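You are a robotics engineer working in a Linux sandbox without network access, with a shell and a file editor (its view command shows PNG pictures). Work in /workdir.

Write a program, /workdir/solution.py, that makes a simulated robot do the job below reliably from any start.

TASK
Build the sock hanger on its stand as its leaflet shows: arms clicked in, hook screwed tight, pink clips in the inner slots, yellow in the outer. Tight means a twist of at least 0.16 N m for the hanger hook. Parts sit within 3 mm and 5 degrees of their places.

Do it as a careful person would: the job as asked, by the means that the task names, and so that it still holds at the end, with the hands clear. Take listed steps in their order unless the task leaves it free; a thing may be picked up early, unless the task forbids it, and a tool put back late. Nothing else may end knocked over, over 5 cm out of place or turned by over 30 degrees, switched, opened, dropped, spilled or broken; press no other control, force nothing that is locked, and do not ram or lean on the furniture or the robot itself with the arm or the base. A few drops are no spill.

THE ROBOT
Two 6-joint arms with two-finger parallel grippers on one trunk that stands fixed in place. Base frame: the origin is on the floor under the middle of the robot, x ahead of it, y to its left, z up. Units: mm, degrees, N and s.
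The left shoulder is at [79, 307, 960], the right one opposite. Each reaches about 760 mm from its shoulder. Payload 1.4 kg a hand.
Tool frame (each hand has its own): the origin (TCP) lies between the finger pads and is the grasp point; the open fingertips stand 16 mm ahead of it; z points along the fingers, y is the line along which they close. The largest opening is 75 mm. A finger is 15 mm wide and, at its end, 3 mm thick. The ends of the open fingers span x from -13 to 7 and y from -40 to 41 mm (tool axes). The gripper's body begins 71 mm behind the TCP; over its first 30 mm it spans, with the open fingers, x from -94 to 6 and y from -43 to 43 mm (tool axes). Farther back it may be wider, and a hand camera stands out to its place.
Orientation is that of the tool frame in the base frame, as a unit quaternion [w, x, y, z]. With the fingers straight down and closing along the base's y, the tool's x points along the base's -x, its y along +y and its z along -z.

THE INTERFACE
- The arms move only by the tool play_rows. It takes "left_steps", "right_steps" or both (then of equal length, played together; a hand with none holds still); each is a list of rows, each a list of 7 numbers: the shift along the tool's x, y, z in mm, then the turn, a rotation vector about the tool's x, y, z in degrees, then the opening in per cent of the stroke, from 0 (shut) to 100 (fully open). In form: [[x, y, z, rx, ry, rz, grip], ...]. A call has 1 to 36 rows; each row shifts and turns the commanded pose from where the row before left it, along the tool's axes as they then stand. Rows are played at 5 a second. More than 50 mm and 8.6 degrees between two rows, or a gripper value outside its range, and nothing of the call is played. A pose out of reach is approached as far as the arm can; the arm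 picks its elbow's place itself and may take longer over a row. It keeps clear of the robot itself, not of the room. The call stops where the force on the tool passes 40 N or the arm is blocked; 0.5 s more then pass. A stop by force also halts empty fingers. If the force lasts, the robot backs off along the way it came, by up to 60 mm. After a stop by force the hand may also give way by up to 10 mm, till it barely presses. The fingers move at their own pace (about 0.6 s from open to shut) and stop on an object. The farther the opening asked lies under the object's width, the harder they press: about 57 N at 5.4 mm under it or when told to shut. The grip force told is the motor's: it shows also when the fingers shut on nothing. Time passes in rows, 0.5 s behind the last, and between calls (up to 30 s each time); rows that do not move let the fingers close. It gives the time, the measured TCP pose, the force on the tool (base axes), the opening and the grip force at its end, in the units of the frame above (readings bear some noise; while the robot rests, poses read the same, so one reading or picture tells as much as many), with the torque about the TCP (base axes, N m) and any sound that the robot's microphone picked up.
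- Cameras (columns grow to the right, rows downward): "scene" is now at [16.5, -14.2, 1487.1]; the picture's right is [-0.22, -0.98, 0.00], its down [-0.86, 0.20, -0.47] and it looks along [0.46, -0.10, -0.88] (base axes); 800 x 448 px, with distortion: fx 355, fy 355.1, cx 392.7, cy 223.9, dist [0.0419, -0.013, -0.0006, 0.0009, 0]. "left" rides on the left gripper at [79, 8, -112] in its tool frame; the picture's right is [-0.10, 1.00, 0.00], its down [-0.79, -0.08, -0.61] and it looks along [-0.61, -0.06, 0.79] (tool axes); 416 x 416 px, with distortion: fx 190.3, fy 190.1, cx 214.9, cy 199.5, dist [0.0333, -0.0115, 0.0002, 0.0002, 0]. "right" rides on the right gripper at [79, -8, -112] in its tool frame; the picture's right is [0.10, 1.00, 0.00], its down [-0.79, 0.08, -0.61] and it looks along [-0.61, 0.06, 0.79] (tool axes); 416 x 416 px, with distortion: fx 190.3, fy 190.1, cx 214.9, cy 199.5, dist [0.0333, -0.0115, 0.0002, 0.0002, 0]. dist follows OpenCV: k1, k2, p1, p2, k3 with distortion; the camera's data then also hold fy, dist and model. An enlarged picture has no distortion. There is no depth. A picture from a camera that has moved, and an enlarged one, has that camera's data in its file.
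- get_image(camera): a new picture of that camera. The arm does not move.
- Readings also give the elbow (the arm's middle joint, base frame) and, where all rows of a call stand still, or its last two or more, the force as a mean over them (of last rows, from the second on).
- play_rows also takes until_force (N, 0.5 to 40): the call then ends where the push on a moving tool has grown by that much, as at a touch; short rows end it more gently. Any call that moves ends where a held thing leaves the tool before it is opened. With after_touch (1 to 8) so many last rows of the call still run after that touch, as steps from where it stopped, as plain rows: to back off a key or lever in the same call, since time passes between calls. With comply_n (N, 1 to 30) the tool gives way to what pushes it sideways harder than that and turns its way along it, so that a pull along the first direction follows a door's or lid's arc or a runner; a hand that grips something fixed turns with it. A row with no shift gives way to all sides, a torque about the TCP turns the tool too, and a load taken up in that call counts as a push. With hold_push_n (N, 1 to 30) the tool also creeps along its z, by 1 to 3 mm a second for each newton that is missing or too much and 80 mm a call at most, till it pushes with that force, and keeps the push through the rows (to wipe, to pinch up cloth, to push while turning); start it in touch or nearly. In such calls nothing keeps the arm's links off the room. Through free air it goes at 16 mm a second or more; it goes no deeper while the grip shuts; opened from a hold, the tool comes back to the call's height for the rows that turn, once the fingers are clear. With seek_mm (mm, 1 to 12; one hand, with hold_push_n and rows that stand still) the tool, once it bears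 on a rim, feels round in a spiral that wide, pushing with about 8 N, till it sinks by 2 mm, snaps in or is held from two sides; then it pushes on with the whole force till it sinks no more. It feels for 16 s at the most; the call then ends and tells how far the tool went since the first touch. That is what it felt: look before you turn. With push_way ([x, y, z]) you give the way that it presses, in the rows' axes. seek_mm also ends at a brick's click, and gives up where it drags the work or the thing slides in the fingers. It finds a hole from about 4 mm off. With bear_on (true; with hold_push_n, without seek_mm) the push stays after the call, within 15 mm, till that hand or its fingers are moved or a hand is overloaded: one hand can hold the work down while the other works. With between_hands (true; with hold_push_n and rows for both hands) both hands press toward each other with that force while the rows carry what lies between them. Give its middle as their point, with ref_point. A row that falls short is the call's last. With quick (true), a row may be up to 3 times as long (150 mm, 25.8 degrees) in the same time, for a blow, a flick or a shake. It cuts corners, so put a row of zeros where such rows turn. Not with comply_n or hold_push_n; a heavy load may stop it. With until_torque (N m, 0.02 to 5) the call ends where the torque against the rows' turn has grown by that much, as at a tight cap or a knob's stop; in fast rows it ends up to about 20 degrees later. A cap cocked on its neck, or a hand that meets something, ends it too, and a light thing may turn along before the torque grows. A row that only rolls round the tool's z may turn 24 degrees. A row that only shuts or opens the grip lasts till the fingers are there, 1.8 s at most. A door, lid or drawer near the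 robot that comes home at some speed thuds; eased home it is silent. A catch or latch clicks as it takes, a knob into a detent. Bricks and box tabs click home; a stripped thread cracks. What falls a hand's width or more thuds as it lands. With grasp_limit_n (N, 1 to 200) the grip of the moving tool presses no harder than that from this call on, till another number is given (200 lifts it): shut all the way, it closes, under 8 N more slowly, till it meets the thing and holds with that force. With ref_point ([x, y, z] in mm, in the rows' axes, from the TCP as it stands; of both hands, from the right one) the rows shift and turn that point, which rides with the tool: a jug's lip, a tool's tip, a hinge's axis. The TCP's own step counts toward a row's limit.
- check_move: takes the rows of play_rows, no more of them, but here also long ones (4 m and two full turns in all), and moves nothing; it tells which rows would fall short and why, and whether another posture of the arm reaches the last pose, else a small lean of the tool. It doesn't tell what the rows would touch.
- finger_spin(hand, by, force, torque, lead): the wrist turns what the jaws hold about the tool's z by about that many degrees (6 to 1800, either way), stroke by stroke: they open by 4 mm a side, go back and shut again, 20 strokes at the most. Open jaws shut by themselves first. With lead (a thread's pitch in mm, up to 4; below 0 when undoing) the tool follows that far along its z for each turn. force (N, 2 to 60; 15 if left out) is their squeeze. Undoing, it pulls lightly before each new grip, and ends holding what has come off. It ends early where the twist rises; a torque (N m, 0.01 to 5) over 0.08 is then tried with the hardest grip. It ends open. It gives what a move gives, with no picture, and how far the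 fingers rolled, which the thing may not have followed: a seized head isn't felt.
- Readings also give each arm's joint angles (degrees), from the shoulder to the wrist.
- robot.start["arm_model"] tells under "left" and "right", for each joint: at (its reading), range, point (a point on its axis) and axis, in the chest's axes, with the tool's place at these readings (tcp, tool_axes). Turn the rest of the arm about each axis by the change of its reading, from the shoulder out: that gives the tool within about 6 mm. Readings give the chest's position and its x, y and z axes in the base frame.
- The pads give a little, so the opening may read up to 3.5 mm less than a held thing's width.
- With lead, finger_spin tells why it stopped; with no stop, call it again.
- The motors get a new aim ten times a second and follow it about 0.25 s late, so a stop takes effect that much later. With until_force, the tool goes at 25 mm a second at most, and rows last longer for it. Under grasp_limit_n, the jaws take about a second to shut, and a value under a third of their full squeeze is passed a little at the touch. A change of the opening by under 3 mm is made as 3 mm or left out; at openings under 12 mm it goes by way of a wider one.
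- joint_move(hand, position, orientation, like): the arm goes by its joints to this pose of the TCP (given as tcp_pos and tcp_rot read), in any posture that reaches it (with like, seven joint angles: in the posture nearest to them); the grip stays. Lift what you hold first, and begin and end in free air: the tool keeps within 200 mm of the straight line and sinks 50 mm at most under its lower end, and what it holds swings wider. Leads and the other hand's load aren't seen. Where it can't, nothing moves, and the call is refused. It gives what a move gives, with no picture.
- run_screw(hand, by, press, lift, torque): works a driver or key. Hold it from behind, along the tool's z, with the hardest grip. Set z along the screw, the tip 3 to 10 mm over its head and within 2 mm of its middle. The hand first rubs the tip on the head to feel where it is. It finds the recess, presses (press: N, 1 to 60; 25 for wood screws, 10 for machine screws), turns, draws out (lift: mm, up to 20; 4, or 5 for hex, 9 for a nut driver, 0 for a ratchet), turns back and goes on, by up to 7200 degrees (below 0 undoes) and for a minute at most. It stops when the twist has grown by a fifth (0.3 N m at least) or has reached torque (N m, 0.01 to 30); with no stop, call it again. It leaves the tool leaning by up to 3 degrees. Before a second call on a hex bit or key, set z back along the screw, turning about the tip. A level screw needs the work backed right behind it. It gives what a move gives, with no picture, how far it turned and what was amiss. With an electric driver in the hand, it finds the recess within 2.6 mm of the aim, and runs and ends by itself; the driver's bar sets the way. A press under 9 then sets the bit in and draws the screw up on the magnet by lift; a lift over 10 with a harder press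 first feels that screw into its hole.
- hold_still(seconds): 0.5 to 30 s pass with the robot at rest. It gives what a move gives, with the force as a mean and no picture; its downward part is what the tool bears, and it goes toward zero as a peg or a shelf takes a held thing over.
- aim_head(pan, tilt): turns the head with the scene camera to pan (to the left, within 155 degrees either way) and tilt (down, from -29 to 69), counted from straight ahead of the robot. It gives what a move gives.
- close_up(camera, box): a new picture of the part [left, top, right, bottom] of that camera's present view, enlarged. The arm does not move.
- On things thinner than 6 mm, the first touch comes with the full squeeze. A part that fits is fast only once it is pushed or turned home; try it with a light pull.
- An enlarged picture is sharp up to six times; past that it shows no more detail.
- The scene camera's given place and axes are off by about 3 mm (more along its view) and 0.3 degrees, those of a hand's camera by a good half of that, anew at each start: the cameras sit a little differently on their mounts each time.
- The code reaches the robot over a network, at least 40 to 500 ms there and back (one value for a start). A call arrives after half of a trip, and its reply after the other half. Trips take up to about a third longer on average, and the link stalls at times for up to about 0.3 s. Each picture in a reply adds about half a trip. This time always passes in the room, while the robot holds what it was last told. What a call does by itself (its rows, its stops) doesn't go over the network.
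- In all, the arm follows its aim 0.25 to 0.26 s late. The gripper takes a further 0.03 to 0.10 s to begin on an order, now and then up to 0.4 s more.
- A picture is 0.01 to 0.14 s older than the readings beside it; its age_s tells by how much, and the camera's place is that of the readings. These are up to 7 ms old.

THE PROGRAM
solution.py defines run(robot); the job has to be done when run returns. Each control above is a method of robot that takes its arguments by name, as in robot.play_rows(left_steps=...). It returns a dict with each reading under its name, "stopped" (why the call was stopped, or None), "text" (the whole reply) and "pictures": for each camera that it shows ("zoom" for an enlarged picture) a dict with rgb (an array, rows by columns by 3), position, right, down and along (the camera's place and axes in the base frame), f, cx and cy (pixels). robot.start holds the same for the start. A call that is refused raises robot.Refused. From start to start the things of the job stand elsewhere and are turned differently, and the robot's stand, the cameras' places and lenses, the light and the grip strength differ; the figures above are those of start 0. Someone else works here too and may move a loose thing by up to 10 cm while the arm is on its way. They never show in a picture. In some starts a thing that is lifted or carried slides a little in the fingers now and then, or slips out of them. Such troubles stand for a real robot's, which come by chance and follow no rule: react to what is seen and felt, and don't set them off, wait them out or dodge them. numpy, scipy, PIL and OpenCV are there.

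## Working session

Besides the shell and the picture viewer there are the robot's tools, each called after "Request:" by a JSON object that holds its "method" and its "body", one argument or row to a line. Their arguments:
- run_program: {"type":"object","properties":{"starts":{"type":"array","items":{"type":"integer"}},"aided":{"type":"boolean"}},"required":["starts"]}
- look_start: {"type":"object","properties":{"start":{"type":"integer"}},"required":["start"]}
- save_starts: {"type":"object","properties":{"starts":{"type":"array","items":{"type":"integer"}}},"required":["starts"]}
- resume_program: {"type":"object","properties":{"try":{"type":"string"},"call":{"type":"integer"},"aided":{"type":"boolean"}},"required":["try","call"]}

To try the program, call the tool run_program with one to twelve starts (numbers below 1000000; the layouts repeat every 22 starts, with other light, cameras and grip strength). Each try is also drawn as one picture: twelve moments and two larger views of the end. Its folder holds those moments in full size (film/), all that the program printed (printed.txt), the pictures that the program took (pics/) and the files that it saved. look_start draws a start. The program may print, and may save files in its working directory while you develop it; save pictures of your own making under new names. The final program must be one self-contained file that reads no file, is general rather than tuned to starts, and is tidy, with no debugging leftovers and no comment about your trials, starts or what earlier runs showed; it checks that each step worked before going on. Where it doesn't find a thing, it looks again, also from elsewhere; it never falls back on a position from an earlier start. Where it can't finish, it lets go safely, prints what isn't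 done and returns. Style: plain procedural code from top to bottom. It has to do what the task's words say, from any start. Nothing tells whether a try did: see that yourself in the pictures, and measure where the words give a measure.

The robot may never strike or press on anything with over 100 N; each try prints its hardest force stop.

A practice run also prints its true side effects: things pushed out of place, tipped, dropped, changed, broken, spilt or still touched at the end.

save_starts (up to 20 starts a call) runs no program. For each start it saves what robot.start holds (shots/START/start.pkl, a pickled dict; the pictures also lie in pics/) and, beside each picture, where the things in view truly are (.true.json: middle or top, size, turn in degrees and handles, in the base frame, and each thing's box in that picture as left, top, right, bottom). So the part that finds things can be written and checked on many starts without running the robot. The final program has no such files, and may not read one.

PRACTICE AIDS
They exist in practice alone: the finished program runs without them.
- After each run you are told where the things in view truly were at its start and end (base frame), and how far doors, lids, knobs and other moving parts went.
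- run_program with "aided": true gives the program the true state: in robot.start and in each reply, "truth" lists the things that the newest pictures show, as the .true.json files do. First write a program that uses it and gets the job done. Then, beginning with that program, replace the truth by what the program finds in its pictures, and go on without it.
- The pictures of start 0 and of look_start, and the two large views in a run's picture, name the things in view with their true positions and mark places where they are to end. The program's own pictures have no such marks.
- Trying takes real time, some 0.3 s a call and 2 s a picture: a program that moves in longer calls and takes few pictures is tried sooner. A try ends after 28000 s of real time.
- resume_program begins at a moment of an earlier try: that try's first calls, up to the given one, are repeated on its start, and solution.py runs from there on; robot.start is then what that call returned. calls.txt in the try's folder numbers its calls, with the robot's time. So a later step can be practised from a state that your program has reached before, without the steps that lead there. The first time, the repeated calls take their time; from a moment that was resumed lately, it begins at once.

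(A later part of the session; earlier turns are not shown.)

```bash
cd /workdir; sed -n 1,330p src/80_build*
```

```text
# ---------------------------------------------------------------- putting parts in their places

def aim(frame):
    """The tool's pose that brings the held part to a frame. A clip may lean a little to gain reach."""
    hand, tool, pivot = now["holding"]["hand"], frame @ inv(now["holding"]["held"]), apply(frame, (0, 0, -8))
    leans = (0, 2, -2, 4, -4, 6, -6) if now["holding"]["kind"] in SLOT_RADIUS else (0,)
    tool = within_reach(hand, [pose(pivot, tool[:3, 1] * angle) @ pose(-pivot) @ tool for angle in leans])
    if reserve(hand, tool) < -4 or not room(hand, raised(tool, 3)[None], max(20, opening(hand)), reliefs()[[0, 0, 0, 0]])[0]:
        raise Trouble("the part sits so in the fingers that the hand cannot bring it to its place")
    return tool


def downward(hand):
    return [float(v) for v in -where(hand)[2, :3]]


def see_hub(hand, cover=(), turns=(0,)):
    """Where the hand's camera sees the hub; its twist on the stand is noted."""
    for turns, reach, enough in ((turns, 5, 0.66), ((0, -4, 4, -8, 8, -13), 10, 0.55)):
        guesses = [hanger() @ spin(turn) for turn in turns]
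        fit = sight(hand, built_shape(), guesses, reach, (3, 3, 2, 0.7, 0.7, 4), cover, HUB[0][::9, :3])
        if fit["share"] > enough:
            now["twist"] = between(now["hub"], fit["frame"])[5]
            return fit["frame"]
    raise Trouble("the hand's camera does not make out the hub")


def hook_solids():
    return placed(HOOK, frame_of(now["built"]["hook", 0]))[1] if ("hook", 0) in now["built"] else ()


def set_down(hand, frame, slant, width):
    """Sets the held part down on the table."""
    def tool():
        kind, held = now["holding"]["kind"], now["holding"]["held"]
        pivot = frame @ inv(held) @ pose((0, 0, 12))
        return over_table(grounded(kind, pivot @ pose(turn=(0, -slant, 0)) @ inv(pivot) @ frame) @ inv(held), width, TABLE)

    travel(hand, raised(tool(), 30))
    in_hand()
    move(hand, raised(tool(), 8), pace=10)
    move(hand, raised(tool(), -0.5), pace=3)
    unload(hand)
    release(hand, width)


def press(hand, *pushes):
    """Presses down with one force after the other, and tells whether a click was heard."""
    clicks = now["clicks"]
    for push in pushes:
        play(hand, [np.zeros(6)] * 8, hold_push_n=push, push_way=downward(hand))
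        if now["clicks"] > clicks:
            return True
    return False


def standing_arms():
    return [thing for thing in now["built"].values() if thing["kind"] == "arm"]


def loose_arm():
    """While more arms stand than have clicked: the one to press next, starting where the last one went in or a pop was heard."""
    def trust(arm):
        return 45 * now["pressed"].count(arm["name"]) + abs(bearing(apply(inv(frame_of(arm)), now["suspect"])))

    if len(standing_arms()) > now["clicks"] and len(now["pressed"]) < PRESSES:
        return min(standing_arms(), key=trust)


def press_with_fingertips(arm):
    """Presses on the root of an arm that may stand loose in its pocket, if a hand has room there."""
    now["pressed"].append(arm["name"])
    ways = list(itertools.product((25, 29, 33), range(0, 360, 15), range(10, 65, 10)))
    pokes = np.array([arm["local"] @ tool_pose((x, 0, 9), heading, tilt) @ pose((-5.5, 0, -16)) for x, heading, tilt in ways])
    poorer = [(x - 25) / 2 + np.sin(np.radians(heading)) ** 2 + (tilt / 40) ** 2 for x, heading, tilt in ways]
    try:
        hand, i = easiest(raised(hanger() @ pokes, 2), 0, reliefs(), poorer)
    except Trouble:
        return
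    print("poke", arm["name"], hand, ways[i], now["clicks"])  #dbg
    approach(hand, raised(hanger() @ pokes[i], 20), 0)
    tool = see_hub(hand, hook_solids()) @ pokes[i]
    settle(hand, raised(tool, 9))
    press(hand, 10, 26, 30)
    unload(hand)
    move(hand, raised(tool, 30), pace=12)


def press_loose_arms():
    while loose_arm():
        press_with_fingertips(loose_arm())


def into_pocket(hand, stop):
    """Lines an arm's peg up with its pocket, lowers it in and presses it home.

    The camera judges the peg's distance least well, so further tries aim a little outward or inward."""
    travel(hand, raised(aim(stop["frame"]), 30))
    for outward in (0, 2, -1.5, 3.5, 0.5, -2.5, 2, 5):
        in_hand()
        for height in (14.5, 12):
            seat = see_hub(hand, held_solids()) @ stop["local"]
            tool = aim(seat @ pose((outward, 0, 0)))
            settle(hand, raised(tool, height), 0.5)
        move(hand, raised(tool, 7), raised(tool, 0), pace=2.5)
        show(hand, "down", tool)  #dbg
        heard = press(hand, 10)
        peg = apply(inv(seat) @ where(hand) @ now["holding"]["held"], (24, 0, 0))
        print("peg", outward, peg)  #dbg
        if heard or peg[2] < 3.3:
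            break
        unload(hand)
        move(hand, raised(tool, 14), raised(tool, 28), pace=6)
    else:
        raise Trouble("an arm does not enter its pocket")
    if not heard:
        press(hand, 26, 30)
    unload(hand)
    release(hand, 20)
    now["built"][stop["name"]], now["suspect"] = on_hanger(*stop["name"]), points_of(stop).mean(0)
    press_loose_arms()


def see_slot(hand, stop, cover):
    """Where the hand's camera sees the hanger, judged by the arm that holds a slot."""
    k, radius = stop["name"][1], SLOT_RADIUS[stop["kind"]]
    frame = hanger() @ spin(60 * k)
    cover = cover + around(hand, frame @ pose((100, 0, 9)), now["built"]["arm", k], stop)
    for turns in ((0,), (0, -3, 3, -6, 6)):
        guesses = [frame @ spin(turn) for turn in turns]
        fit = sight(hand, ARM, guesses, 6, (3, 3, 2, 1, 1, 1.5), cover, column(oblong(45, 136, -12, 9), 0, 9))
        if fit["share"] > 0.6:
            now["twist"] += np.degrees(apply(inv(frame) @ fit["frame"], (radius, 0, 9))[1] / radius) * 0.8
            return fit["frame"] @ spin(-60 * k)
    raise Trouble("the hand's camera does not make out an arm's slot")


def out_by(hand, hub, stop):
    """How far a held clip is from the end of its slot."""
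    return (where(hand) @ now["holding"]["held"] - hub @ on_hanger(*stop["name"])["local"])[:3, 3] @ slot_way(stop)


def out_of_slot(hand, stop):
    """Draws a held clip on until it is clear of its arm, which may follow it as far as the hanger has play, and lifts it."""
    clear, now["twist"] = way_out(stop, None) @ slot_way(stop) + 4, 0
    try:
        for _ in range(5):
            short = clear - out_by(hand, see_slot(hand, stop, held_solids()), stop)
            print("out", round(short, 1), round(now["twist"], 1))  #dbg
            if short < 1:
                break
            move(hand, pose(slot_way(stop) * (short + 1.5)) @ where(hand), pace=4)
    except Trouble:
        move(hand, pose(slot_way(stop) * 15) @ where(hand), pace=4)
    move(hand, raised(where(hand), 75), pace=12)


def slide_clip(hand, *poses, pace=3):
    if not move(hand, *poses, pace=pace):
        raise Trouble("a clip did not get into its slot: %s" % now["reply"]["stopped"])


def off_seat(tool, stop, out, swing, outward=0, up=6):
    """Takes the tool's pose for a seated clip so far out of the slot, so far outward along the arm and so high.

    Outside the slot, the clip may swing about its stem, for the sake of the hand's reach and room."""
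    tool = swung(tool, (tool @ now["holding"]["held"])[:3, 3], swing * ramp(out, 1, 14))
    return pose(slot_way(stop) * out + np.cross(UP, slot_way(stop)) * outward + UP * up) @ tool


def at_slot(hub, stop, out, outward=0, up=6):
    return off_seat(aim(hub @ stop["local"]), stop, out, stop["swing"], outward, up)


def way_in(hand, stop):
    """How far beside its slot a clip is best lowered, and with what swing."""
    seated, least = aim(frame_of(stop)), way_out(stop, None) @ slot_way(stop)
    ways = np.array(list(itertools.product((least, least + 3.5, least + 7), range(-16, 17, 2))))
    tools = np.array([off_seat(seated, stop, *way) for way in ways])
    cost = np.minimum(effort(hand, tools, 20, reliefs(), 74), 100 - reserve(hand, tools))
    print("   way in", ways[(cost - ways[:, 0] / 2 + 3 * abs(ways[:, 1])).argmin()] - (least, 0), cost[(cost - ways[:, 0] / 2 + 3 * abs(ways[:, 1])).argmin()].round(1))  #dbg
    return ways[(cost - ways[:, 0] / 2 + 3 * abs(ways[:, 1])).argmin()]


def stem_in(hand, stop, outward):
    """Slides a clip's stem into its slot from the side and lets its head down. Tells whether the stem found the slot.

    The hanger turns away from the push until its play on the stand is used up."""
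    in_hand()
    for out in (19, 14):
        hub = see_slot(hand, stop, held_solids())
        settle(hand, at_slot(hub, stop, out, outward), 0.6)
    slide_clip(hand, at_slot(hub, stop, 7, outward), at_slot(hub, stop, 1, outward))
    hub = hub @ spin(max(0, PLAY - now["twist"]))
    now["twist"] = max(PLAY, now["twist"])
    for _ in range(3):
        inside = at_slot(hub, stop, -1.5, outward)
        slide_clip(hand, inside)
        hub = see_slot(hand, stop, held_solids())
        short = out_by(hand, hub, stop)
        print("short", round(short, 1), round(now["twist"], 1))  #dbg
        if not (3.5 if now["twist"] > PLAY + 1 else 1) < short < 8:
            break
    slide_clip(hand, raised(inside, -5.8) if short < 3.5 else at_slot(hub, stop, 21, outward))
    now["twist"] = min(PLAY, now["twist"])
    return short < 3.5


def into_slot(hand, stop):
    """Hangs a clip in its slot and checks its seat. Further tries aim a little outward or inward."""
    clear, stop["swing"] = way_in(hand, stop)
    high = max((80, 70, 60, 50), key=lambda up: min(4, reserve(hand, at_slot(hanger(), stop, clear, up=up))))
    travel(hand, at_slot(hanger(), stop, clear, up=high))
    in_hand()
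    hub = see_slot(hand, stop, held_solids())
    settle(hand, at_slot(hub, stop, clear, up=high), 1.2)
    beside = at_slot(hub, stop, clear)
    try:
        slide_clip(hand, beside, pace=12)
        if not any(stem_in(hand, stop, outward) for outward in (0, 4.5, -4.5)):
            raise Trouble("a clip's stem does not find its slot")
    except Trouble:
        if now["holding"]:
            move(hand, raised(where(hand), max(0, (beside - where(hand))[2, 3])), beside, pace=5)
        raise
    release(hand, 26, 25)
    now["things"].append(stop)
    hub = see_slot(hand, stop, placed(CLIP, frame_of(stop))[1])
    seat = hub @ stop["local"]
    fit = spun(sight(hand, CLIP, perches(seat, stop), 8, (3, 3, 0.3, 3, 3, 2), around(hand, seat, stop)))
    miss, out = between(seat, fit["frame"]), (fit["frame"] - seat)[:3, 3] @ slot_way(stop)
    print("seat", miss, round(out, 1), round(fit["share"], 2), fit["count"], round(now["twist"], 1))  #dbg
    if fit["share"] < 0.5:
        raise Trouble("a clip is not seen in its slot")
    if fit["share"] < 0.6 or out > 2.5 or size(miss[:2]) > 5 or size(miss[3:5]) > 7 or abs(miss[5]) > 4:
        stop.update(local=inv(hub) @ fit["frame"], bound=stop.get("bound", stop["name"]))
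    elif "bound" not in stop:
        now["built"][stop["name"]] = now["things"].pop()


def heading_of(tool):
    return wrap(bearing(tool[:3, 1]) - 90)


def onto_stud(hand, stop):
    """Sets the hook on the stud and starts its thread under a light push."""
    travel(hand, raised(aim(stop["frame"]), 22))
    in_hand()
    for height in (10, 6):
        hub = see_hub(hand, held_solids())
        tool = aim(hub @ stop["local"])
        settle(hand, raised(tool, height), 0.5)
    move(hand, raised(tool, -1), pace=2)
    swings = np.array([swung(tool, hub[:3, 3], angle) for angle in range(10, 130, 10)])
    blocked = np.append(np.isinf(effort(hand, swings, 64, reliefs())), True)
    wind(hand, 10 * blocked.argmax(), hold_push_n=4, push_way=downward(hand))
    unload(hand)
    yaw = bearing((inv(hanger()) @ where(hand) @ now["holding"]["held"])[:3, 0])
    now["built"][stop["name"]], now["tight"] = on_hanger("hook", 0, yaw), 0
    release(hand, 66, 20)


def collar_grip(height, heading, tilt):
    return tool_pose(now["hub"][:3, 3] + UP * (height + 10), heading, tilt) @ pose((0, 0, -12))


def screwing_grip():
    """The hand, the tilt and the range of headings that give the longest strokes at the stud."""
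    headings, maps, best = np.arange(-150, 151, 5), reliefs(now["built"]["hook", 0]), (0,)
    for hand, tilt in itertools.product(HANDS, range(30, 55, 5)):
        free = effort(hand, np.array([collar_grip(10, heading, tilt) for heading in headings]), 66, maps, 8) < 1.8
        for span in np.split(np.arange(len(free)), np.flatnonzero(np.diff(free)) + 1):
            if free[span[0]]:
                best = max(best, (min(5 * len(span), 150) - tilt / 2, hand, tilt, headings[span[0]], headings[span[-1]]))
    if best[0] < 60:
        raise Trouble("no hand has room to turn the hook")
    return best[1:]


def see_hook(hand, turned):
    """How the hook stands on the stud after it was turned so far: its bearing and its height over the hub."""
    hook = now["built"]["hook", 0]
    yaw, height = bearing(frame_of(hook)[:3, 0]) - turned, hook["local"][2, 3] - turned * 1.25 / 360
    hub = see_hub(hand, placed(HOOK, spin(yaw, now["hub"][:3, 3] + UP * height))[1], (0, -4, 4))
    guess = hub @ spin(yaw - bearing(hub[:3, 0]), UP * height)
    fit = sight(hand, HOOK, [guess @ spin(turn) for turn in (0, -12, 12, 168, 180, 192)], 2, (0.3, 0.3, 2, 0.3, 0.3, 8))
    if fit["share"] < 0.43:
        raise Trouble("the hook is not seen on the stud")
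    yaw, height = bearing(fit["frame"][:3, 0]), height + np.clip(between(guess, fit["frame"])[2], -1.5, 1.5) * 0.6
    hook["local"] = spin(yaw - bearing(hanger()[:3, 0]), UP * height)
    return yaw, height


def screw_tight():
    """Turns the hook stroke by stroke. The hub gives on its stand like a spring, so its twist shows the torque."""
    hand, tilt, last, first = screwing_grip()
    print("screwing", hand, tilt, last, first)  #dbg
    heading = (first + last) / 2
    approach(hand, raised(collar_grip(now["built"]["hook", 0]["local"][2, 3], heading, tilt), 25), 66)
    (yaw, height), twists = see_hook(hand, 0), []
    for _ in range(60):
        start = min(range(first, last, -5), key=lambda a: max(45, abs(wrap(yaw - a, 180))))
        back = np.linspace(heading, start, int(abs(start - heading) / 6) + 2)
        if not move(hand, *[collar_grip(height, a, tilt) for a in back]):
            now["shunned"].append((hand, where(hand)))
            raise Trouble("the hand met something at the hook")
        set_width(hand, 0)
        if not grips_part(hand, KIT["hook"]["thick"]):
            raise Trouble("the fingers do not get the hook's collar")
        heading = heading_of(where(hand))
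        for _ in range(40):
            if heading < last + 4 or now["tight"] > 1:
                break
            step = 150 if height > 11.4 else 30 if height > 10.6 else 12 if now["twist"] > -7.5 else 6
            wind(hand, min(heading - last, step), until_torque=0.3)
            turned = wrap(heading - heading_of(where(hand)))
            heading, (yaw, height) = heading - turned, see_hook(hand, turned)
            twists.append(now["twist"])
            now["tight"] += now["twist"] < max(-11, min(-9.5, np.median(twists) - 3.8)) and height < 10.8
            print("stroke", round(heading), round(yaw), round(height, 2), round(now["twist"], 1), now["reply"][hand + "_ft_torque"][2], now["reply"]["stopped"])  #dbg
        if now["tight"] > 1:
            wind(hand, now["twist"] - 1)
            release(hand, 66, 25)
            now["twist"] = 0
            return see_hook(hand, 0)
        set_width(hand, 66, 3)
    raise Trouble("the hook does not get tight")
```

```bash
cd /workdir; sed -n 330,540p src/80_build*
```

```text
def straighten():
    """Nudges the hanger, by one of its arms, back to the middle of its play on the stand."""
    now["nudges"] += 1
    straddles = np.array([spin(60 * k) @ pinch((100, 0, 8.3), 180, tilt) for k in range(6) for tilt in range(15, 45, 5)])
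    hand, i = easiest(hanger() @ straddles, 32, reliefs())
    approach(hand, raised(hanger() @ straddles[i], 25), 32)
    for _ in range(4):
        hub = see_hub(hand, hook_solids(), (0, -2, 2))
        print("straighten", now["twist"])  #dbg
        move(hand, hub @ straddles[i], pace=8)
        if abs(now["twist"]) < 0.8:
            break
        move(hand, hub @ spin(-now["twist"] - PLAY * np.sign(now["twist"])) @ straddles[i], pace=4)
        now["twist"] = 0
    release(hand, 32, 30)


# ---------------------------------------------------------------- making room for the hanger

SWEEP = np.array([rot((0, 0, 60 * k + turn)) @ (radius, 0, 0)
                  for k in range(6) for turn in range(-17, 10, 2) for radius in (100, 120, 137)])
PUSHES = dict(block=(72, [((40 * s, y, 15), (-s, 0, 0)) for s in (1, -1) for y in range(-110, 111, 10)]
                     + [((x, 130 * s, 15), (0, -s, 0)) for s in (1, -1) for x in (-20, 0, 20)]),
              leaflet=(115, [((x, height * np.tan(np.pi / 6), height), (0, 1, 0))
                             for x in range(-160, 161, 20) for height in (35, 70)]))


def clearance(name, frame):
    """How far the block or the leaflet keeps from where arms and hanging clips will be."""
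    x, y, _ = apply(inv(frame) @ now["hub"], SWEEP).T
    return (np.maximum(x * np.sign(x.mean()) - 40, abs(y) - 130) if name == "block" else 15 - y).min()


def plan_push(name, home):
    """The push that clears the hanger and leaves the thing nearest to its home: hand, first pose and way."""
    frame, maps, pushes = now[name], reliefs(), []
    rim = prism(oblong(-41, 41, -131, 131), 0, 1, foot=False, sides=False)[::3, :3]
    radius, sides = PUSHES[name]
    for spot, way in sides:
        way, moved = frame[:3, :3] @ way, frame
        for distance in range(5, 100, 5):
            moved = pushed(moved, radius, np.array(spot[:2]), 5 * way)
            points, off, turn = apply(moved, rim), size(moved[:2, 3] - home[:2, 3]), abs(wrap(between(home, moved)[5], 180))
            fresh = (abs(apply(inv(frame), points)[:, :2]) - (45, 135)).max(1) > 0
            if turn > 25 or name == "block" and maps[0][cells(points[fresh])].max(initial=0) > TABLE:
                break
            if clearance(name, moved) > clearance(name, frame) + 2:
                pushes.append((max(0, 6 - clearance(name, moved)) * 2 + off / 2 + turn / 3, spot, way, distance, moved))
    tips = np.array([tool_pose((0, 0, 0), heading, tilt) @ pose((0, 0, -13))
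                     for heading in range(-150, 151, 15) for tilt in range(0, 65, 10)])
    best = (np.inf,)
    for cost, spot, way, distance, moved in sorted(pushes, key=lambda push: push[0]):
        if cost < best[0]:
            firsts = pose(apply(frame, spot) - 17 * way) @ tips
            for hand in HANDS:
                ends = pose(way * distance) @ firsts
                total = cost + 2 * effort(hand, firsts, 0, maps, 60)
                total[(reserve(hand, pose(12 * way) @ ends) < 5) | (room(hand, frame @ inv(moved) @ ends, 0, maps) < 2)] = np.inf
                best = min(best, (total.min(), hand, firsts[total.argmin()], way * (distance + 11)), key=lambda push: push[0])
    return best[1:]


def push_aside(name):
    """Pushes the block of clips or the leaflet aside, as little as will do, if it stands under the hanger."""
    home = now[name]
    for _ in range(5):
        print(name, round(clearance(name, now[name]), 1), between(home, now[name])[[0, 1, 5]])  #dbg
        push = plan_push(name, home) if clearance(name, now[name]) < 1 else ()
        if not push:
            break
        hand, first, way = push
        approach(hand, raised(first, 25), 0)
        if move(hand, first, pace=10):
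            move(hand, pose(way) @ first, pace=5, until_force=22)
        show(hand, "pushed", pose(way) @ first)  #dbg
        move(hand, pose(-10 * unit(way)) @ where(hand), pose(-10 * unit(way) + 60 * UP) @ where(hand), pace=20)
        survey()


# ---------------------------------------------------------------- the job

SETBACKS, SETBACKS_IN_A_ROW, MOVES, PRESSES = 15, 8, 70, 16


def bring(thing, hand, grip, stop, slant):
    """Takes a part to its place or to a stop on the way there. A grip that fails is shunned from then on."""
    now["moves"] += 1
    if now["moves"] > MOVES:
        raise Trouble("the parts do not reach their places")
    print(now["reply"]["clock"], thing["kind"], thing["site"], frame_of(thing)[:3, 3].round(), hand, "->", stop["site"], stop.get("name"), "via" * ("bound" in stop), round(stop.get("strain", 0) / 0.7) or "", round(heading_of(stop["frame"] @ grip)), round(180 - lean(stop["frame"] @ grip)), now.pop("log"))  #dbg
    now["shunned"].append((hand, frame_of(thing) @ grip))
    if not pick(thing, hand, grip, gape(thing), KIT[thing["kind"]]["thick"]):
        return
    now["shunned"][-1] = (hand, stop["frame"] @ grip)
    if stop["site"] == "table":
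        set_down(hand, stop["frame"], slant, gape(stop))
        now["things"].append(stop)
        stop["frame"] = find(hand, stop, stop["frame"], 15)
    else:
        dict(pocket=into_pocket, stud=onto_stud, slot=into_slot)[stop["site"]](hand, stop)
    now["shunned"].pop()


def rake(thing, hand, poses):
    """Sets the shut fingertips down behind a part and draws it over the table."""
    entry, over, first, last = poses
    print(now["reply"]["clock"], "rake", thing["kind"], thing["frame"][:3, 3].round(), hand, apply(inv(thing["frame"]) @ first, (0, 0, 16)).round(), round(heading_of(first)), first[2, 1:3], (last - first)[:3, 3])  #dbg
    now["shunned"].append((hand, first))
    approach(hand, entry, 0)
    try:
        if move(hand, over, pace=10):
            tip = apply(first, (0, 0, 16))
            off = pose(apply(find(hand, thing, thing["frame"], 12) @ inv(thing["frame"]), tip) - tip)
            if move(hand, off @ over, off @ first, pace=5):
                move(hand, off @ last, pace=5, until_force=18)
            show(hand, "raked", off @ last)  #dbg
    finally:
        move(hand, raised(where(hand), (entry - where(hand))[2, 3]), entry, pace=10)


def fetch(thing, hand, grip, frame):
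    """Takes a part with an odd grip and sets it down handier. The next time, another spot is preferred."""
    print(now["reply"]["clock"], "fetch", thing["kind"], thing["frame"][:3, 3].round(), round(lean(thing["frame"])), hand, "->", frame[:3, 3].round(), round(lean(frame)), apply(grip, (0, 0, 12)).round(), (thing["frame"] @ grip)[2, 1:3], (frame @ grip)[2, 1:3])  #dbg
    now["shunned"].append((hand, thing["frame"] @ grip))
    if pick(thing, hand, grip, ODD_WIDE, ODD_THICK):
        now["shunned"][-1] = (hand, frame @ squared(thing["kind"], grip))
        set_down(hand, frame, 0, ODD_CLEAR)
        now["things"].append(dict(thing, frame=frame))


def fetch_stranded():
    """Brings the parts that lie far off, shut in or the wrong way up to where they are handy."""
    while now["moves"] < MOVES:
        moves = [(fetch_move(thing), fetch, thing) for thing in stranded(8)]
        if not any(move_[0] < 45 for move_, _, _ in moves):
            moves += [(rake_move(thing), rake, thing) for thing in stranded(20)]
        (cost, *how), step, thing = min(moves, key=lambda entry: entry[0][0], default=((np.inf,), None, None))
        if cost == np.inf:
            break
        print("cost", round(cost, 1))  #dbg
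        now["moves"] += 1
        step(thing, *how)
        survey()


def left_to_do():
    missing = {kind: sum((kind, k) not in now["built"] for k in range(count)) for kind, count in COUNTS.items()}
    undone = ["%d %s part(s) not in place" % (count, kind) for kind, count in missing.items() if count]
    return undone + ["hook not tight"] * int(now["tight"] < 2)


def next_step():
    """Does the first of the leaflet's steps that is still open."""
    press_loose_arms()
    push_aside("leaflet")
    push_aside("block")
    fetch_stranded()
    for kind in COUNTS:
        if open_goals(kind) or kind == "hook" and now["tight"] < 2:
            while open_goals(kind):
                move_ = choose(kind)
                if not move_:
                    return bring(*clearing_move(kind))
                bring(*move_)
            return screw_tight() if kind == "hook" else None
    straighten()


def attempt(step):
    """Tells whether a step went through."""
    try:
        step()
    except Exception as trouble:
        print("Setback:", trouble)
        trace(trouble)  #dbg
        return False
    return True


def build():
    """Goes from step to step. After each step or setback the hands are freed and the table is looked over anew."""
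    setbacks = []
    while len(setbacks) < SETBACKS and setbacks.count(len(now["built"])) < SETBACKS_IN_A_ROW:
        seen = attempt(free_hands) and attempt(survey)
        if seen and not left_to_do() and not loose_arm() and (abs(now["twist"]) < 0.8 or now["nudges"] > 2):
            return
        if not (seen and attempt(next_step)):
            setbacks.append(len(now["built"]))


def finish():
    """Frees the hands and tells what is not done."""
    undone = [] if any(attempt(free_hands) for _ in range(3)) else ["hands not clear"]
    undone += left_to_do() + ["an arm not heard to click in"] * (len(standing_arms()) > now["clicks"])
    print("Not done: " + ", ".join(undone) if undone else "The sock hanger is built.")


def run(robot):
    start = robot.start
    now.update(robot=robot, reply=start, lens=start["pictures"], width={h: 75 for h in HANDS}, sights={h: [] for h in HANDS},
               errors={h: USUAL_ERRORS for h in HANDS}, slack={h: np.zeros(6) for h in HANDS},
               mount={h: inv(read_pose(start, h)) @ camera_pose(start["pictures"][h]) for h in HANDS},
               twist=0.0, tight=0, clicks=0, moves=0, nudges=0, views=0, holding=None, suspect=None,
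               built={}, things=[], shunned=[], missed=[], pressed=[])
    if any(attempt(get_ready) for _ in range(2)):
        build()
    finish()
```

```bash
cd /workdir; cat src/75_carry*
```

```text
# ---------------------------------------------------------------- taking and carrying
# now["holding"] tells the hand, the kind of part, the openings that suit the grip and, as "held", the part's frame in the tool's.

def load_of(hand):
    holding = now["holding"]
    return apply(holding["held"], KIT[holding["kind"]]["points"]) if holding and holding["hand"] == hand else ()


def travel(hand, target):
    """Takes the tool to the target, well clear of everything. An empty hand goes high; a held part stays low."""
    start, maps, errors = where(hand), reliefs(), now["errors"][hand]
    base, width, load = footing(hand, errors), max(opening(hand), now["width"][hand]), load_of(hand)
    heights = np.arange(min(start[2, 3], target[2, 3]), 1070, 20)
    ends = np.array([[joints_for(hand, inv(base) @ raised(tool, height - tool[2, 3]), 509) for tool in (start, target)]
                     for height in heights])
    ends = ends.clip(JOINT_LOW + 2 + errors[:6], JOINT_HIGH - 2 + errors[:6])
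    count = int(np.ptp(ends, axis=1).max() / 4) + 2
    grid = np.array([[base @ links(hand, q)[-1] for q in np.linspace(*pair, count)] for pair in ends])
    first, last = ((abs(heights - tool[2, 3]).argmin(), i) for tool, i in ((start, 0), (target, count - 1)))
    grid[first], grid[last] = start, target
    cost = np.array([[np.array([1000, 20, 4, 0])[room(hand, raised(row, drop), width, maps, load)] for row in grid]
                     for drop in (0, -12)])
    cost = cost + 0.02 * (grid[..., 2, 3] - TABLE if len(load) else np.maximum(0, 900 - grid[..., 2, 3]))
    queue, reached = [(0, [first])], set()
    while queue[0][1][-1] != last:
        total, path = heapq.heappop(queue)
        if path[-1] not in reached:
            reached.add(path[-1])
            k, i = path[-1]
            onward = [((k + up, i), cost[0, k + up, i] + 1) for up in (1, -1) if 0 <= k + up < len(heights)]
            for node, more in onward + [((k, i + 1), cost[1, k, i:i + 2].max())] * (i + 1 < count):
                heapq.heappush(queue, (total + more, path + [node]))
    path = queue[0][1]
    corners = [node for before, node, after in zip(path, path[1:], path[2:]) if after[1] - before[1] == 1]
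    way = [grid[node] for node in path for _ in range(1 + (node in corners))]
    print("   way", round(queue[0][0]), [int(grid[node][2, 3]) for node in path[::4]], max(cost[0][node] for node in path).round())  #dbg
    if not move(hand, *way[1:]):
        raise Trouble("the %s hand stopped on its way: %s" % (hand, now["reply"]["stopped"]))
    if size((where(hand) - target)[:3, 3]) > 15:
        back = [reading_for(hand, tool) for tool in way[:-7:-1]]
        play(hand, steps_along(back[0], back[1:], 20, 8))
        raise Trouble("the %s hand met something on its way" % hand)


def parked(hand):
    return size(where(hand)[:3, 3] - rest_pose(hand)[:3, 3]) < 40


def park(hand):
    if not parked(hand):
        travel(hand, rest_pose(hand))


def approach(hand, target, width):
    """Takes the other hand out of the way and this one, opened so wide, to the target."""
    park(HANDS[hand == "left"])
    if opening(hand) > width + 20:
        set_width(hand, width, 3)
    now["width"][hand] = width
    travel(hand, target)


def focus_of(kind, hand, frame):
    """Of an arm, only the stretch near the fingers is looked at; the hook is not enlarged so far that its flutes count."""
    x = np.clip(apply(inv(frame) @ where(hand), (0, 0, 12))[0], 27, 100)
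    return dict(arm=column(oblong(max(15, x - 60), min(136, x + 63), -12, 9), -10, 9),
                hook=column(circle(36, 8), 0, 72)).get(kind)


def colour_of(fit):
    """Whether a fitted clip is pink or yellow."""
    rgb = fit["picture"]["rgb"]
    points = apply(fit["view"], KIT["pink"]["points"])
    u, v = np.round(pixels(fit["picture"], points[~hidden(points, np.zeros(3), fit["cover"], 1.0)])).astype(int).T
    shades = (rgb[v.clip(0, len(rgb) - 1), u.clip(0, len(rgb) - 1)] + 1.0) / now["white"]
    red, green, blue = np.median(shades[np.argsort(shades.min(1) / shades[:, 0])[:len(shades) // 2 + 1]], axis=0)
    return "yellow" if green - blue > 0.15 * red else "pink"


def find(hand, thing, frame, reach):
    """Where the hand's camera sees a thing that should be within reach (mm) of a frame."""
    kind, upright = thing["kind"], thing["site"] in ("hole", "slot")
    pivot = apply(frame, KIT[kind]["spot"])
    turns = (0,) if reach < 5 or upright else (0, -4, 4) if kind == "arm" and abs(frame[2, 0]) < 0.9 else (0, -10, 10)
    guesses = perches(frame, thing) if thing["site"] == "slot" else [swung(frame, pivot, turn) for turn in turns]
    if kind == "hook" and lean(frame) > 45 and reach > 5:
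        guesses += [frame @ spin(turn) for turn in (-15, 15)]
    if thing["site"] == "hole":
        guesses = [frame @ pose((0, 0, -65), (*tilt, 0)) @ pose((0, 0, 65))
                   for tilt in itertools.product((0, -3, 3), range(-12, 13, 3))]
    fit = sight(hand, KIT[kind]["shape"], guesses, reach, (4, 4, 1, 1.5, 1.5, 0.2) if upright else (4, 4, 3, 2, 2, 4),
                around(hand, frame, thing), focus_of(kind, hand, frame))
    fit = spun(fit) if thing["site"] == "slot" and reach > 5 else fit
    if fit["share"] < (0.55 if reach > 5 else 0.45) or kind in SLOT_RADIUS and colour_of(fit) != kind:
        now["missed"].append(frame[:3, 3])
        raise Trouble("the %s part is not where it was seen" % kind)
    return fit["frame"]


def grips_part(hand, thick):
    return thick[0] < opening(hand) < thick[1]


def spun(fit):
    """A clip's fit, turned about the clip's stem as suits the picture best, if enough of the clip shows."""
    if fit["count"] < 200:
        return fit
    turns = np.r_[-90:-30:6, -30:30:2, 30:90:6]
    fits = [refine(fit["picture"], CLIP, fit["view"] @ spin(turn), fit["cover"], (2, 2, 2, 2, 2, 0.1), (4, 3, 2, 2))
            for turn in turns]
    near = np.exp(-wrap(turns[:, None] - turns, 180) ** 2 / 8)
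    i = (near @ [other["share"] for other in fits] / near.sum(1) - abs(turns) / 1000).argmax()
    return dict(fit, **fits[i], frame=fit["frame"] @ inv(fit["view"]) @ fits[i]["view"]) if turns[i] else fit


def in_hand():
    """Sees anew how the held part sits in the fingers, unless it is hidden. If it seems to have slid, the search is wider."""
    hand, kind, held, thick = (now["holding"][key] for key in ("hand", "kind", "held", "thick"))
    if not grips_part(hand, thick):
        raise Trouble("the %s part has slipped" % kind)
    pad, clip, fits = where(hand) @ pose((0, 0, 12)), kind in SLOT_RADIUS, []
    give = np.array([1, 1, 1, 1, 1, 0.1 if clip else 1.5])
    slides = [(0, turn, 0) for turn in range(-27, 28, 3)]
    slides += [held[:3, :3] @ KIT[kind]["long"] * turn for turn in range(-90, 91, 9) if thick == ODD_THICK]
    for turns, reach in (([(0, 0, 0)], 3), (slides, 7)):
        guesses = [pad @ pose(turn=turn) @ pose((0, 0, -12)) @ held for turn in turns]
        fit = sight(hand, KIT[kind]["shape"], guesses, reach, give * (1 + reach / 4), around(hand, where(hand) @ held),
                    focus_of(kind, hand, where(hand) @ held))
        fits.append(spun(fit) if clip else fit)
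        if fits[0]["count"] < (120 if clip else 55):
            return
        if fits[0]["share"] > 0.7:
            break
    doubt = 0.08 + min(25, size(between(fits[0]["frame"], fits[-1]["frame"])[3:])) / 200
    fit = fits[-1] if fits[-1]["share"] > fits[0]["share"] + doubt else fits[0]
    print("   held", kind, round(fit["share"], 2), fit["count"], between(where(hand) @ held, fit["frame"]))  #dbg
    if fit["share"] < 0.45:
        raise Trouble("the %s part is not seen in the fingers" % kind)
    now["holding"]["held"] = inv(where(hand)) @ fit["frame"]


def held_solids():
    holding = now["holding"]
    return placed(KIT[holding["kind"]]["shape"], where(holding["hand"]) @ holding["held"])[1]


def over_table(tool, width, level):
    """The pose, lifted if need be so that the fingertips stay clear of the table's level."""
    return backed(tool, max(0, level + 1.5 - apply(tool, hand_points(width)[0])[:, 2].min()) / size(tool[:2, 1]))


def pick(thing, hand, grip, width, thick):
    """Takes a thing, guided by the hand's camera, and lifts it clear. Tells whether the grip suited the thing as it was seen."""
    kind, frame = thing["kind"], frame_of(thing)
    approach(hand, within_reach(hand, [backed(frame @ grip, height) for height in (35, 28, 20)]), width)
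    frame = find(hand, thing, frame, 12)
    turn = between(frame_of(thing), frame)[5]
    if thing["site"] == "slot" and abs(turn) > 8:
        print("   turned", turn)  #dbg
        thing["local"] = thing["local"] @ spin(turn)
        return False
    for height in (12, 0):
        level = apply(frame, KIT[kind]["bulk"])[:, 2].min() if thing["site"] == "table" else TABLE
        tool = over_table(frame @ grip, width, level)
        if reserve(hand, tool) < -4:
            thing["frame"] = frame
            return False
        if not move(hand, backed(tool, height), pace=10):
            raise Trouble("the fingers met something beside the %s part" % kind)
        frame = find(hand, thing, frame, 3) if height else frame
    settle(hand, tool, 0.8)
    set_width(hand, 0)
    shift = way_out(thing, reliefs(thing))
    steps = [raised(tool, 20), raised(tool, 40)] if shift is None else [raised(tool, shift[2]), pose(shift) @ tool]
    if not (grips_part(hand, thick) and all(move(hand, step, pace=8, rest=0) for step in steps)):
        raise Trouble("the fingers did not get the %s part" % kind)
    now["things"] = [it for it in now["things"] if it is not thing]
    grip = inv(frame) @ tool
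    now["holding"] = dict(hand=hand, kind=kind, held=inv(squared(kind, grip) if thick == ODD_THICK else grip), thick=thick)
    if thing["site"] == "slot":
        out_of_slot(hand, thing)
    in_hand()
    return True


def unload(hand):
    """Eases off until the tool no longer presses down."""
    for _ in range(6):
        if force(hand)[2] < 4:
            break
        play(hand, [np.r_[where(hand)[2, :3] * force(hand)[2] / 4, 0, 0, 0]] * 3)


def release(hand, width, height=35):
    """Opens the fingers and lifts the hand off."""
    set_width(hand, width)
    now["holding"] = None
    move(hand, backed(where(hand), height), pace=12)


def lay_down(hand):
    """Lays what the hand holds, as flat as it can, on a free spot of the table."""
    maps, load = reliefs(), load_of(hand)
    bulk = np.vstack([load, hand_points(30)[0]])
    tools = [tool_pose(spot, heading, tilt) for spot in free_spots(maps)[:5]
             for heading in range(-90, 91, 30) for tilt in range(-30, 61, 5)]
    tools = np.array([raised(tool, TABLE + 2 - apply(tool, bulk)[:, 2].min()) for tool in tools])
    cost = [apply(tool, load.mean(0))[2] + 100 * (not bare(apply(tool, load), maps)) for tool in tools]
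    tool = tools[(cost + effort(hand, tools, 64, maps)).argmin()]
    travel(hand, raised(tool, 30))
    move(hand, tool, pace=6)
    unload(hand)
    release(hand, opening(hand) + 20)


def free_hands():
    """Sets down what is held and takes both hands out of the way."""
    for hand in HANDS:
        if not parked(hand):
            unload(hand)
            if now["holding"] and now["holding"]["hand"] == hand and opening(hand) > 2.5:
                lay_down(hand)
            else:
                release(hand, now["width"][hand] or opening(hand) + 20, 25)
            park(hand)
```

```bash
cd /workdir; cat src/40_move* src/55_world*
```

```text
# ---------------------------------------------------------------- where the hands truly are
# Each arm's errors: six joint offsets, the shoulder's shift (3) and lean (2), the camera's turn (3).

USUAL_ERRORS = np.array([0, 0, 0, 0, 0, 0, 2.1, 0, -2.2, 0, -1.0, 0, 0, 0])
ERROR_SPREAD = np.array([1, 0.6, 0.7, 2.5, 1.5, 2.5, 8, 5, 3, 0.15, 0.3, 0.15, 0.15, 0.15])
DEAD_BAND = np.array([0.05, 0.22, 0.1, 0.2, 0.23, 0.25])

now = {}


class Trouble(Exception):
    """A step that did not work out."""


def footing(hand, errors):
    return pose(shoulder(hand) + errors[6:9], (*errors[9:11], 0)) @ pose(-shoulder(hand))


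def shifted(hand, tool, change, bend=0):
    """A tool's pose after a small change of the joints' angles, to which their sag is added so many times."""
    q = joints_for(hand, tool)
    return links(hand, q + change + bend * sag(hand, q))[-1] @ inv(links(hand, q)[-1]) @ tool


def true_pose(hand, reading, errors=None):
    errors = now["errors"][hand] if errors is None else errors
    return footing(hand, errors) @ shifted(hand, reading, errors[:6], 1)


def reading_for(hand, tool):
    """What the motors will read when the tool is truly at this pose."""
    errors = now["errors"][hand]
    return shifted(hand, inv(footing(hand, errors)) @ tool, -errors[:6], -1)


def reserve(hand, tool):
    """Degrees left to a joint's limit or mm to the trunk, for one pose or many; below zero it is out of reach."""
    errors = now["errors"][hand]
    q = joints_for(hand, inv(footing(hand, errors)) @ tool) - errors[:6]
    ahead = (tool[..., 0, :] @ np.array([(-44, 0, -166, 1), (-44, 0, -100, 1), (79, 0, -112, 1)]).T - (240, 246, 188)).min(-1)
    return np.minimum(np.minimum(q - JOINT_LOW, JOINT_HIGH - q).min(-1), ahead)


def within_reach(hand, tools):
    """The first of some poses that is well within reach, or else the one that comes nearest to it."""
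    return max(tools, key=lambda tool: min(4, reserve(hand, tool)))


def where(hand):
    return true_pose(hand, read_pose(now["reply"], hand))


def mount(hand, errors=None):
    """The hand's camera in its tool's frame."""
    return now["mount"][hand] @ pose(turn=(now["errors"][hand] if errors is None else errors)[11:14])


def learn_from(hand, fit):
    """Adds a sight of the hub to what is known of an arm's errors."""
    noise = np.linalg.inv(fit["info"] + 1e-6 * np.eye(6)) + np.diag([0.6, 0.6, 0.4, 0.07, 0.07, 0.12]) ** 2
    sights = now["sights"][hand]
    sights.append((read_pose(now["reply"], hand), fit["view"], now["hub"], np.linalg.cholesky(np.linalg.inv(noise)).T))

    def misses(errors):
        return np.concatenate([weigh @ between(view, inv(true_pose(hand, reading, errors) @ mount(hand, errors)) @ hub)
                               for reading, view, hub, weigh in sights])

    errors = now["errors"][hand]
    slopes = np.array([(misses(errors + d) - misses(errors)) / 0.01 for d in np.eye(14) * 0.01]).T
    for _ in range(4):
        miss = misses(errors)
        trust = np.repeat(1 / (1 + (miss.reshape(-1, 6) ** 2).sum(1) / 25), 6) if len(sights) > 3 else np.ones(len(miss))
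        errors = errors - np.linalg.solve(slopes.T @ (slopes * trust[:, None]) + np.diag(ERROR_SPREAD ** -2.0),
                                          slopes.T @ (trust * miss) + (errors - USUAL_ERRORS) / ERROR_SPREAD ** 2)
    now["errors"][hand] = errors


# ---------------------------------------------------------------- moving

def opening(hand):
    return now["reply"][hand + "_opening"]


def force(hand):
    return np.array(now["reply"][hand + "_wrist_force"], float)


def play(hand, steps, **options):
    """Plays steps (tool axes) and tells whether all were played. Arms snap as they click in and pop as they come loose."""
    rows = [[*map(float, step), float(np.clip(now["width"][hand] / 0.75, 0, 100))] for step in steps]
    for i in range(0, len(rows), 36):
        now["reply"] = now["robot"].play_rows(**{hand + "_steps": rows[i:i + 36]}, **options)
        snaps, pops = map(now["reply"]["text"].count, ("snap", "pop"))
        now["clicks"] += snaps - pops
        if pops:
            now["suspect"] = where(hand)[:3, 3]
        if "left the tool" in str(now["reply"]["stopped"]):
            now["holding"] = None
            raise Trouble("a part slipped out of the %s hand" % hand)
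        if now["reply"]["stopped"] or "out of reach" in now["reply"]["text"]:
            return False
    return True


def steps_along(start, poses, pace, turn):
    steps = []
    for end in poses:
        whole = between(start, end)
        count = max(1, int(np.ceil(max(size(whole[:3]) / pace, size(whole[3:]) / turn))))
        frames = [nudged(start, whole * i / count) for i in range(count + 1)]
        steps += [between(a, b) for a, b in zip(frames, frames[1:])]
        start = end
    return steps


def move(hand, *poses, pace=40, turn=8, rest=1, **options):
    """Takes the tool through true poses and tells whether it got there. The command leads each joint by its friction."""
    aims = [read_pose(now["reply"], hand)] + [reading_for(hand, p) for p in poses]
    q = joints_for(hand, np.array(aims))
    lead = np.clip(3 * (q[-1] - q[-2]), -DEAD_BAND, DEAD_BAND)
    start, aims[-1] = shifted(hand, aims[0], now["slack"][hand]), shifted(hand, aims[-1], lead)
    done = play(hand, steps_along(start, aims[1:], pace, turn) + [np.zeros(6)] * rest, **options)
    lag = q[-1] - joints_for(hand, read_pose(now["reply"], hand))
    now["slack"][hand] = (lead + 0.5 * lag * (abs(lag).max() < 2.5)) * done
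    return done or not now["reply"]["stopped"] and abs(between(where(hand), poses[-1])).max() < 4


def wind(hand, angle, **options):
    """Swings the tool clockwise about the hub's axis, in steps that do not strain against what it holds."""
    start, axis, count = where(hand), now["hub"][:3, 3], int(abs(angle) / 6) + 1
    aims = [reading_for(hand, swung(start, axis, angle * i / count)) for i in range(count + 1)]
    now["slack"][hand] = np.zeros(6)
    return play(hand, steps_along(aims[0], aims[1:], 40, 8) + [np.zeros(6)], **options)


def settle(hand, target, within=0.6):
    """In free air: works off what the soft joints leave between the tool and its target, less exacting with each try."""
    for tries in range(7):
        off = max(map(size, between(where(hand), target).reshape(2, 3)))
        if off < within + tries ** 2 / 16 or off > 4.5 and tries > 1:
            break
        if not move(hand, target, pace=20) and now["reply"]["stopped"]:
            raise Trouble("the %s hand met something: %s" % (hand, now["reply"]["stopped"]))


def set_width(hand, width, rest=4, **options):
    now["width"][hand] = width
    play(hand, [np.zeros(6)] * rest, **options)


# ---------------------------------------------------------------- looking

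def close_up(camera, points, margin=6):
    """An enlarged picture that holds points given in the camera's frame."""
    lens = now["lens"][camera]
    frame = np.array(lens["rgb"].shape[1::-1], float)
    spots = pixels(lens, points[points[:, 2] > 20]).clip(0, frame)
    box = frame * np.clip(np.max((np.ptp(spots, axis=0) + 2 * margin) / frame), 1 / 6, 1)
    corner = np.clip((spots.min(0) + spots.max(0) - box) / 2, 0, frame - box)
    return now["robot"].close_up(camera=camera, box=[int(round(v)) for v in (*corner, *(corner + box))])["pictures"]["zoom"]


def eye_of(camera):
    return now["scene"] if camera == "scene" else where(camera) @ mount(camera)


def own_fingers(hand):
    return [solid(corners) @ mount(hand) for corners in hand_parts(opening(hand))[:3]]


def sight(camera, shape, guesses, reach, give, cover=(), focus=None):
    """Fits a shape near its guessed frames, off by up to reach (mm); cover lists solids in the base frame."""
    eye = eye_of(camera)
    views = [inv(eye) @ guess for guess in guesses]
    points = np.vstack([apply(view, shape[0][::5, :3] if focus is None else focus) for view in views])
    if np.median(points[:, 2]) < 40:
        return dict(frame=guesses[0], view=views[0], share=0.0, count=0, info=np.zeros((6, 6)))
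    picture = close_up(camera, points, 3 + reach * now["lens"][camera]["f"] / np.median(points[:, 2]))
    cover = [part @ eye for part in cover] + (own_fingers(camera) if camera in HANDS else [])
    fit = search(picture, shape, views, reach, cover, give)
    return dict(fit, frame=eye @ fit["view"], picture=picture, cover=cover)


# ---------------------------------------------------------------- what stands where
# A thing or a stop is a dict: kind, frame and site ("table", "hole", "pocket", "stud" or "slot").
# On the hanger it also has a name, and local: its frame in the hub's frame.

SLOT_RADIUS, PLAY = dict(pink=76, yellow=125), 5.7
CELL, CORNER, MARGINS = 2.0, np.array([-100.0, -760.0]), (2, 6, 12, 20)


def among(thing, things):
    return any(thing is other for other in things)


def hanger():
    return now["hub"] @ spin(now["twist"])


def on_hanger(kind, k, yaw=0):
    """The k-th place for a kind of part, with the part turned there by yaw."""
    site, place = dict(arm=("pocket", (0, 0, 0)), hook=("stud", (0, 0, 17.3))).get(kind) or ("slot", (SLOT_RADIUS[kind], 0, 9))
    local = spin(60 * k) @ spin(yaw, place)
    return dict(kind=kind, site=site, name=(kind, k), local=local, frame=hanger() @ local)


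def vacant(kind):
    """The numbers of the places for a kind of part in which nothing is known to be."""
    taken = list(now["built"]) + [thing.get("name") for thing in now["things"]]
    return [k for k in range(COUNTS[kind]) if (kind, k) not in taken]


def slot_way(stop):
    """The direction in which a slot is open."""
    return (hanger() @ spin(60 * stop["name"][1]))[:3, :3] @ (0, -1, 0)


def perches(frame, stop):
    """A clip's frame, and as it may hang with its head on the ramps at the slot's mouth."""
    return [pose(frame[:3, 3], rot(np.cross(slot_way(stop), UP) * tilt) @ frame[:3, :3]) for tilt in (0, 8, 16, -8)]


def frame_of(thing):
    return hanger() @ thing["local"] if "local" in thing else thing["frame"]


def points_of(thing):
    return apply(frame_of(thing), KIT[thing["kind"]]["bulk"])


def hung():
    return [thing for thing in now["things"] if "local" in thing] + list(now["built"].values())


def hanger_points():
    return np.vstack([apply(hanger(), HUB_POINTS)] + [points_of(thing) for thing in hung()])


def reliefs(*without, more=(), under=False):
    """Maps of how high things stand, with every thing widened by each of the margins; with under, the hanger is left out."""
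    things = [dict(kind="block", frame=now["block"]), *now["things"], *now["built"].values(), *more]
    points = np.vstack([now["clutter"], apply(hanger(), HUB_POINTS[HUB_POINTS[:, 2] < (-30 if under else 30)])]
                       + [points_of(thing) for thing in things if not among(thing, without) and not (under and "local" in thing)])
    points = points[np.argsort(points[:, 2])]
    relief = np.full((560, 760), TABLE, np.float32)
    relief[cells(points)] = points[:, 2].clip(TABLE)
    relief[:105, 200:560] = 1400
    return np.array([cv2.dilate(relief, disc(int(margin / CELL))) for margin in MARGINS])


def cells(points):
    index = ((points[..., :2] - CORNER) / CELL).astype(int)
    return index[..., 0].clip(0, 559), index[..., 1].clip(0, 759)


@functools.lru_cache(None)
def hand_points(width):
    """Points on the hand's skin, those of the fingertips first, and how many these are."""
    parts = hand_parts(width)
    tips = np.vstack([skin(corners[:8], 4.5) for corners in parts[:2]])
    others = np.vstack([skin(corners, gap) for corners, gap in zip(parts, (11, 11, 14, 28, 11, 14))])
    return np.vstack([tips, others[others[:, 2] < -11]]).astype(np.float32), len(tips)


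def room(hand, tools, width, maps, load=()):
    """For each pose: 0 if the hand or its load touches something, up to 3 if all is well clear."""
    points, tips = hand_points(round(width))
    points = np.vstack([points, np.reshape(load, (-1, 3))]).astype(np.float32)
    points = points @ tools[:, :3, :3].transpose(0, 2, 1).astype(np.float32) + tools[:, None, :3, 3].astype(np.float32)
    q = np.radians(joints_for(hand, tools))
    swing, pitch = -SIDE[hand] * q[:, 0], q[:, 1:4].sum(1) - np.pi
    ahead = np.c_[np.cos(swing) * np.cos(pitch), np.sin(swing) * np.cos(pitch), -np.sin(pitch)]
    wrist = (tools @ inv(FLANGE))[:, :3, 3]
    points = np.concatenate([points, np.stack([wrist + ahead * d - 35 * UP for d in (40, 70, 100)], 1)], 1)
    where_, height = cells(points), points[..., 2]
    gaps = [height - relief[where_] for relief in maps]
    above_table = height[:, tips:].min(1) - TABLE
    return np.sum([(gaps[k][:, :tips].min(1) > -2.5) & (gaps[k + 1][:, tips:].min(1) > MARGINS[k + 1] - 3)
                   & (above_table > 5) for k in range(3)], axis=0)


def effort(hand, tools, width, maps, lift=20, side=None):
    """How awkward each pose is, with the way there from above and from the side; infinite where it cannot be had.

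    Poses count as awkward where the hand's camera has no clear view, and near one that has failed."""
    ways = [tools] if side is None else [tools, pose(side) @ tools]
    spare = np.min([reserve(hand, way) for way in ways + [raised(ways[-1], lift)]], axis=0)
    rows, cost = np.flatnonzero(spare > 3), np.full(len(tools), np.inf)
    if len(rows):
        space = np.min([room(hand, way[rows], width, maps) for way in ways], axis=0)
        line = np.moveaxis(tools[rows, :3] @ np.linspace((79, 0, -112, 1), (16, 0, -13, 1), 14).T, 1, 2)
        blind = (line[..., 2] < maps[1][cells(line)] + 8).any(1)
        cost[rows] = (np.maximum(0, 25 - spare[rows]) / 11) ** 2 + np.array([np.inf, 4, 1, 0])[space] + 2 * blind
    for tool in (tool for other, tool in now["shunned"] if other == hand):
        alike = (tools[:, :3, :3] * tool[:3, :3]).sum((1, 2)) > 2.9
        cost += 6 * alike * (np.linalg.norm(tools[:, :3, 3] - tool[:3, 3], axis=1) < 15)
    return cost


def easiest(tools, width, maps, extra=0):
    """The hand and the index of the least awkward of some poses."""
    cost = np.array([effort(hand, tools, width, maps) + extra for hand in HANDS])
    if cost.min() == np.inf:
        raise Trouble("no hand has room there")
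    return HANDS[cost.min(1).argmin()], cost.min(0).argmin()


def from_hub(points):
    return np.linalg.norm(points[..., :2] - now["hub"][:2, 3], axis=-1)


def on_ground(points):
    """Which points are over the part of the table that belongs to the kit."""
    x, y, _ = apply(inv(now["table"]), points).T
    return (x > -300) & (x < 200) & (y > -290) & (y < 380)


def built_shape():
    """The hub with the roots of its arms, in the hub's frame."""
    root = ARM[0][ARM[0][:, 0] < 62], ARM[1]
    return joined(HUB, *[placed(root, spin(60 * k)) for kind, k in now["built"] if kind == "arm"])


def around(camera, frame, *without):
    """The solids of what may hide a frame from a camera: hub, block and the parts near the line of sight."""
    start = frame[:3, 3]
    line = start + unit(eye_of(camera)[:3, 3] - start) * np.arange(0, 160, 25)[:, None]
    near = [thing for thing in now["things"] + list(now["built"].values()) if not among(thing, without)
            and np.linalg.norm(points_of(thing)[::9, None] - line, axis=2).min() < 45]
    shapes = [placed(KIT[thing["kind"]]["shape"], frame_of(thing)) for thing in near]
    return joined(placed(BLOCK, now["block"]), placed(HUB, hanger()), *shapes)[1]
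```

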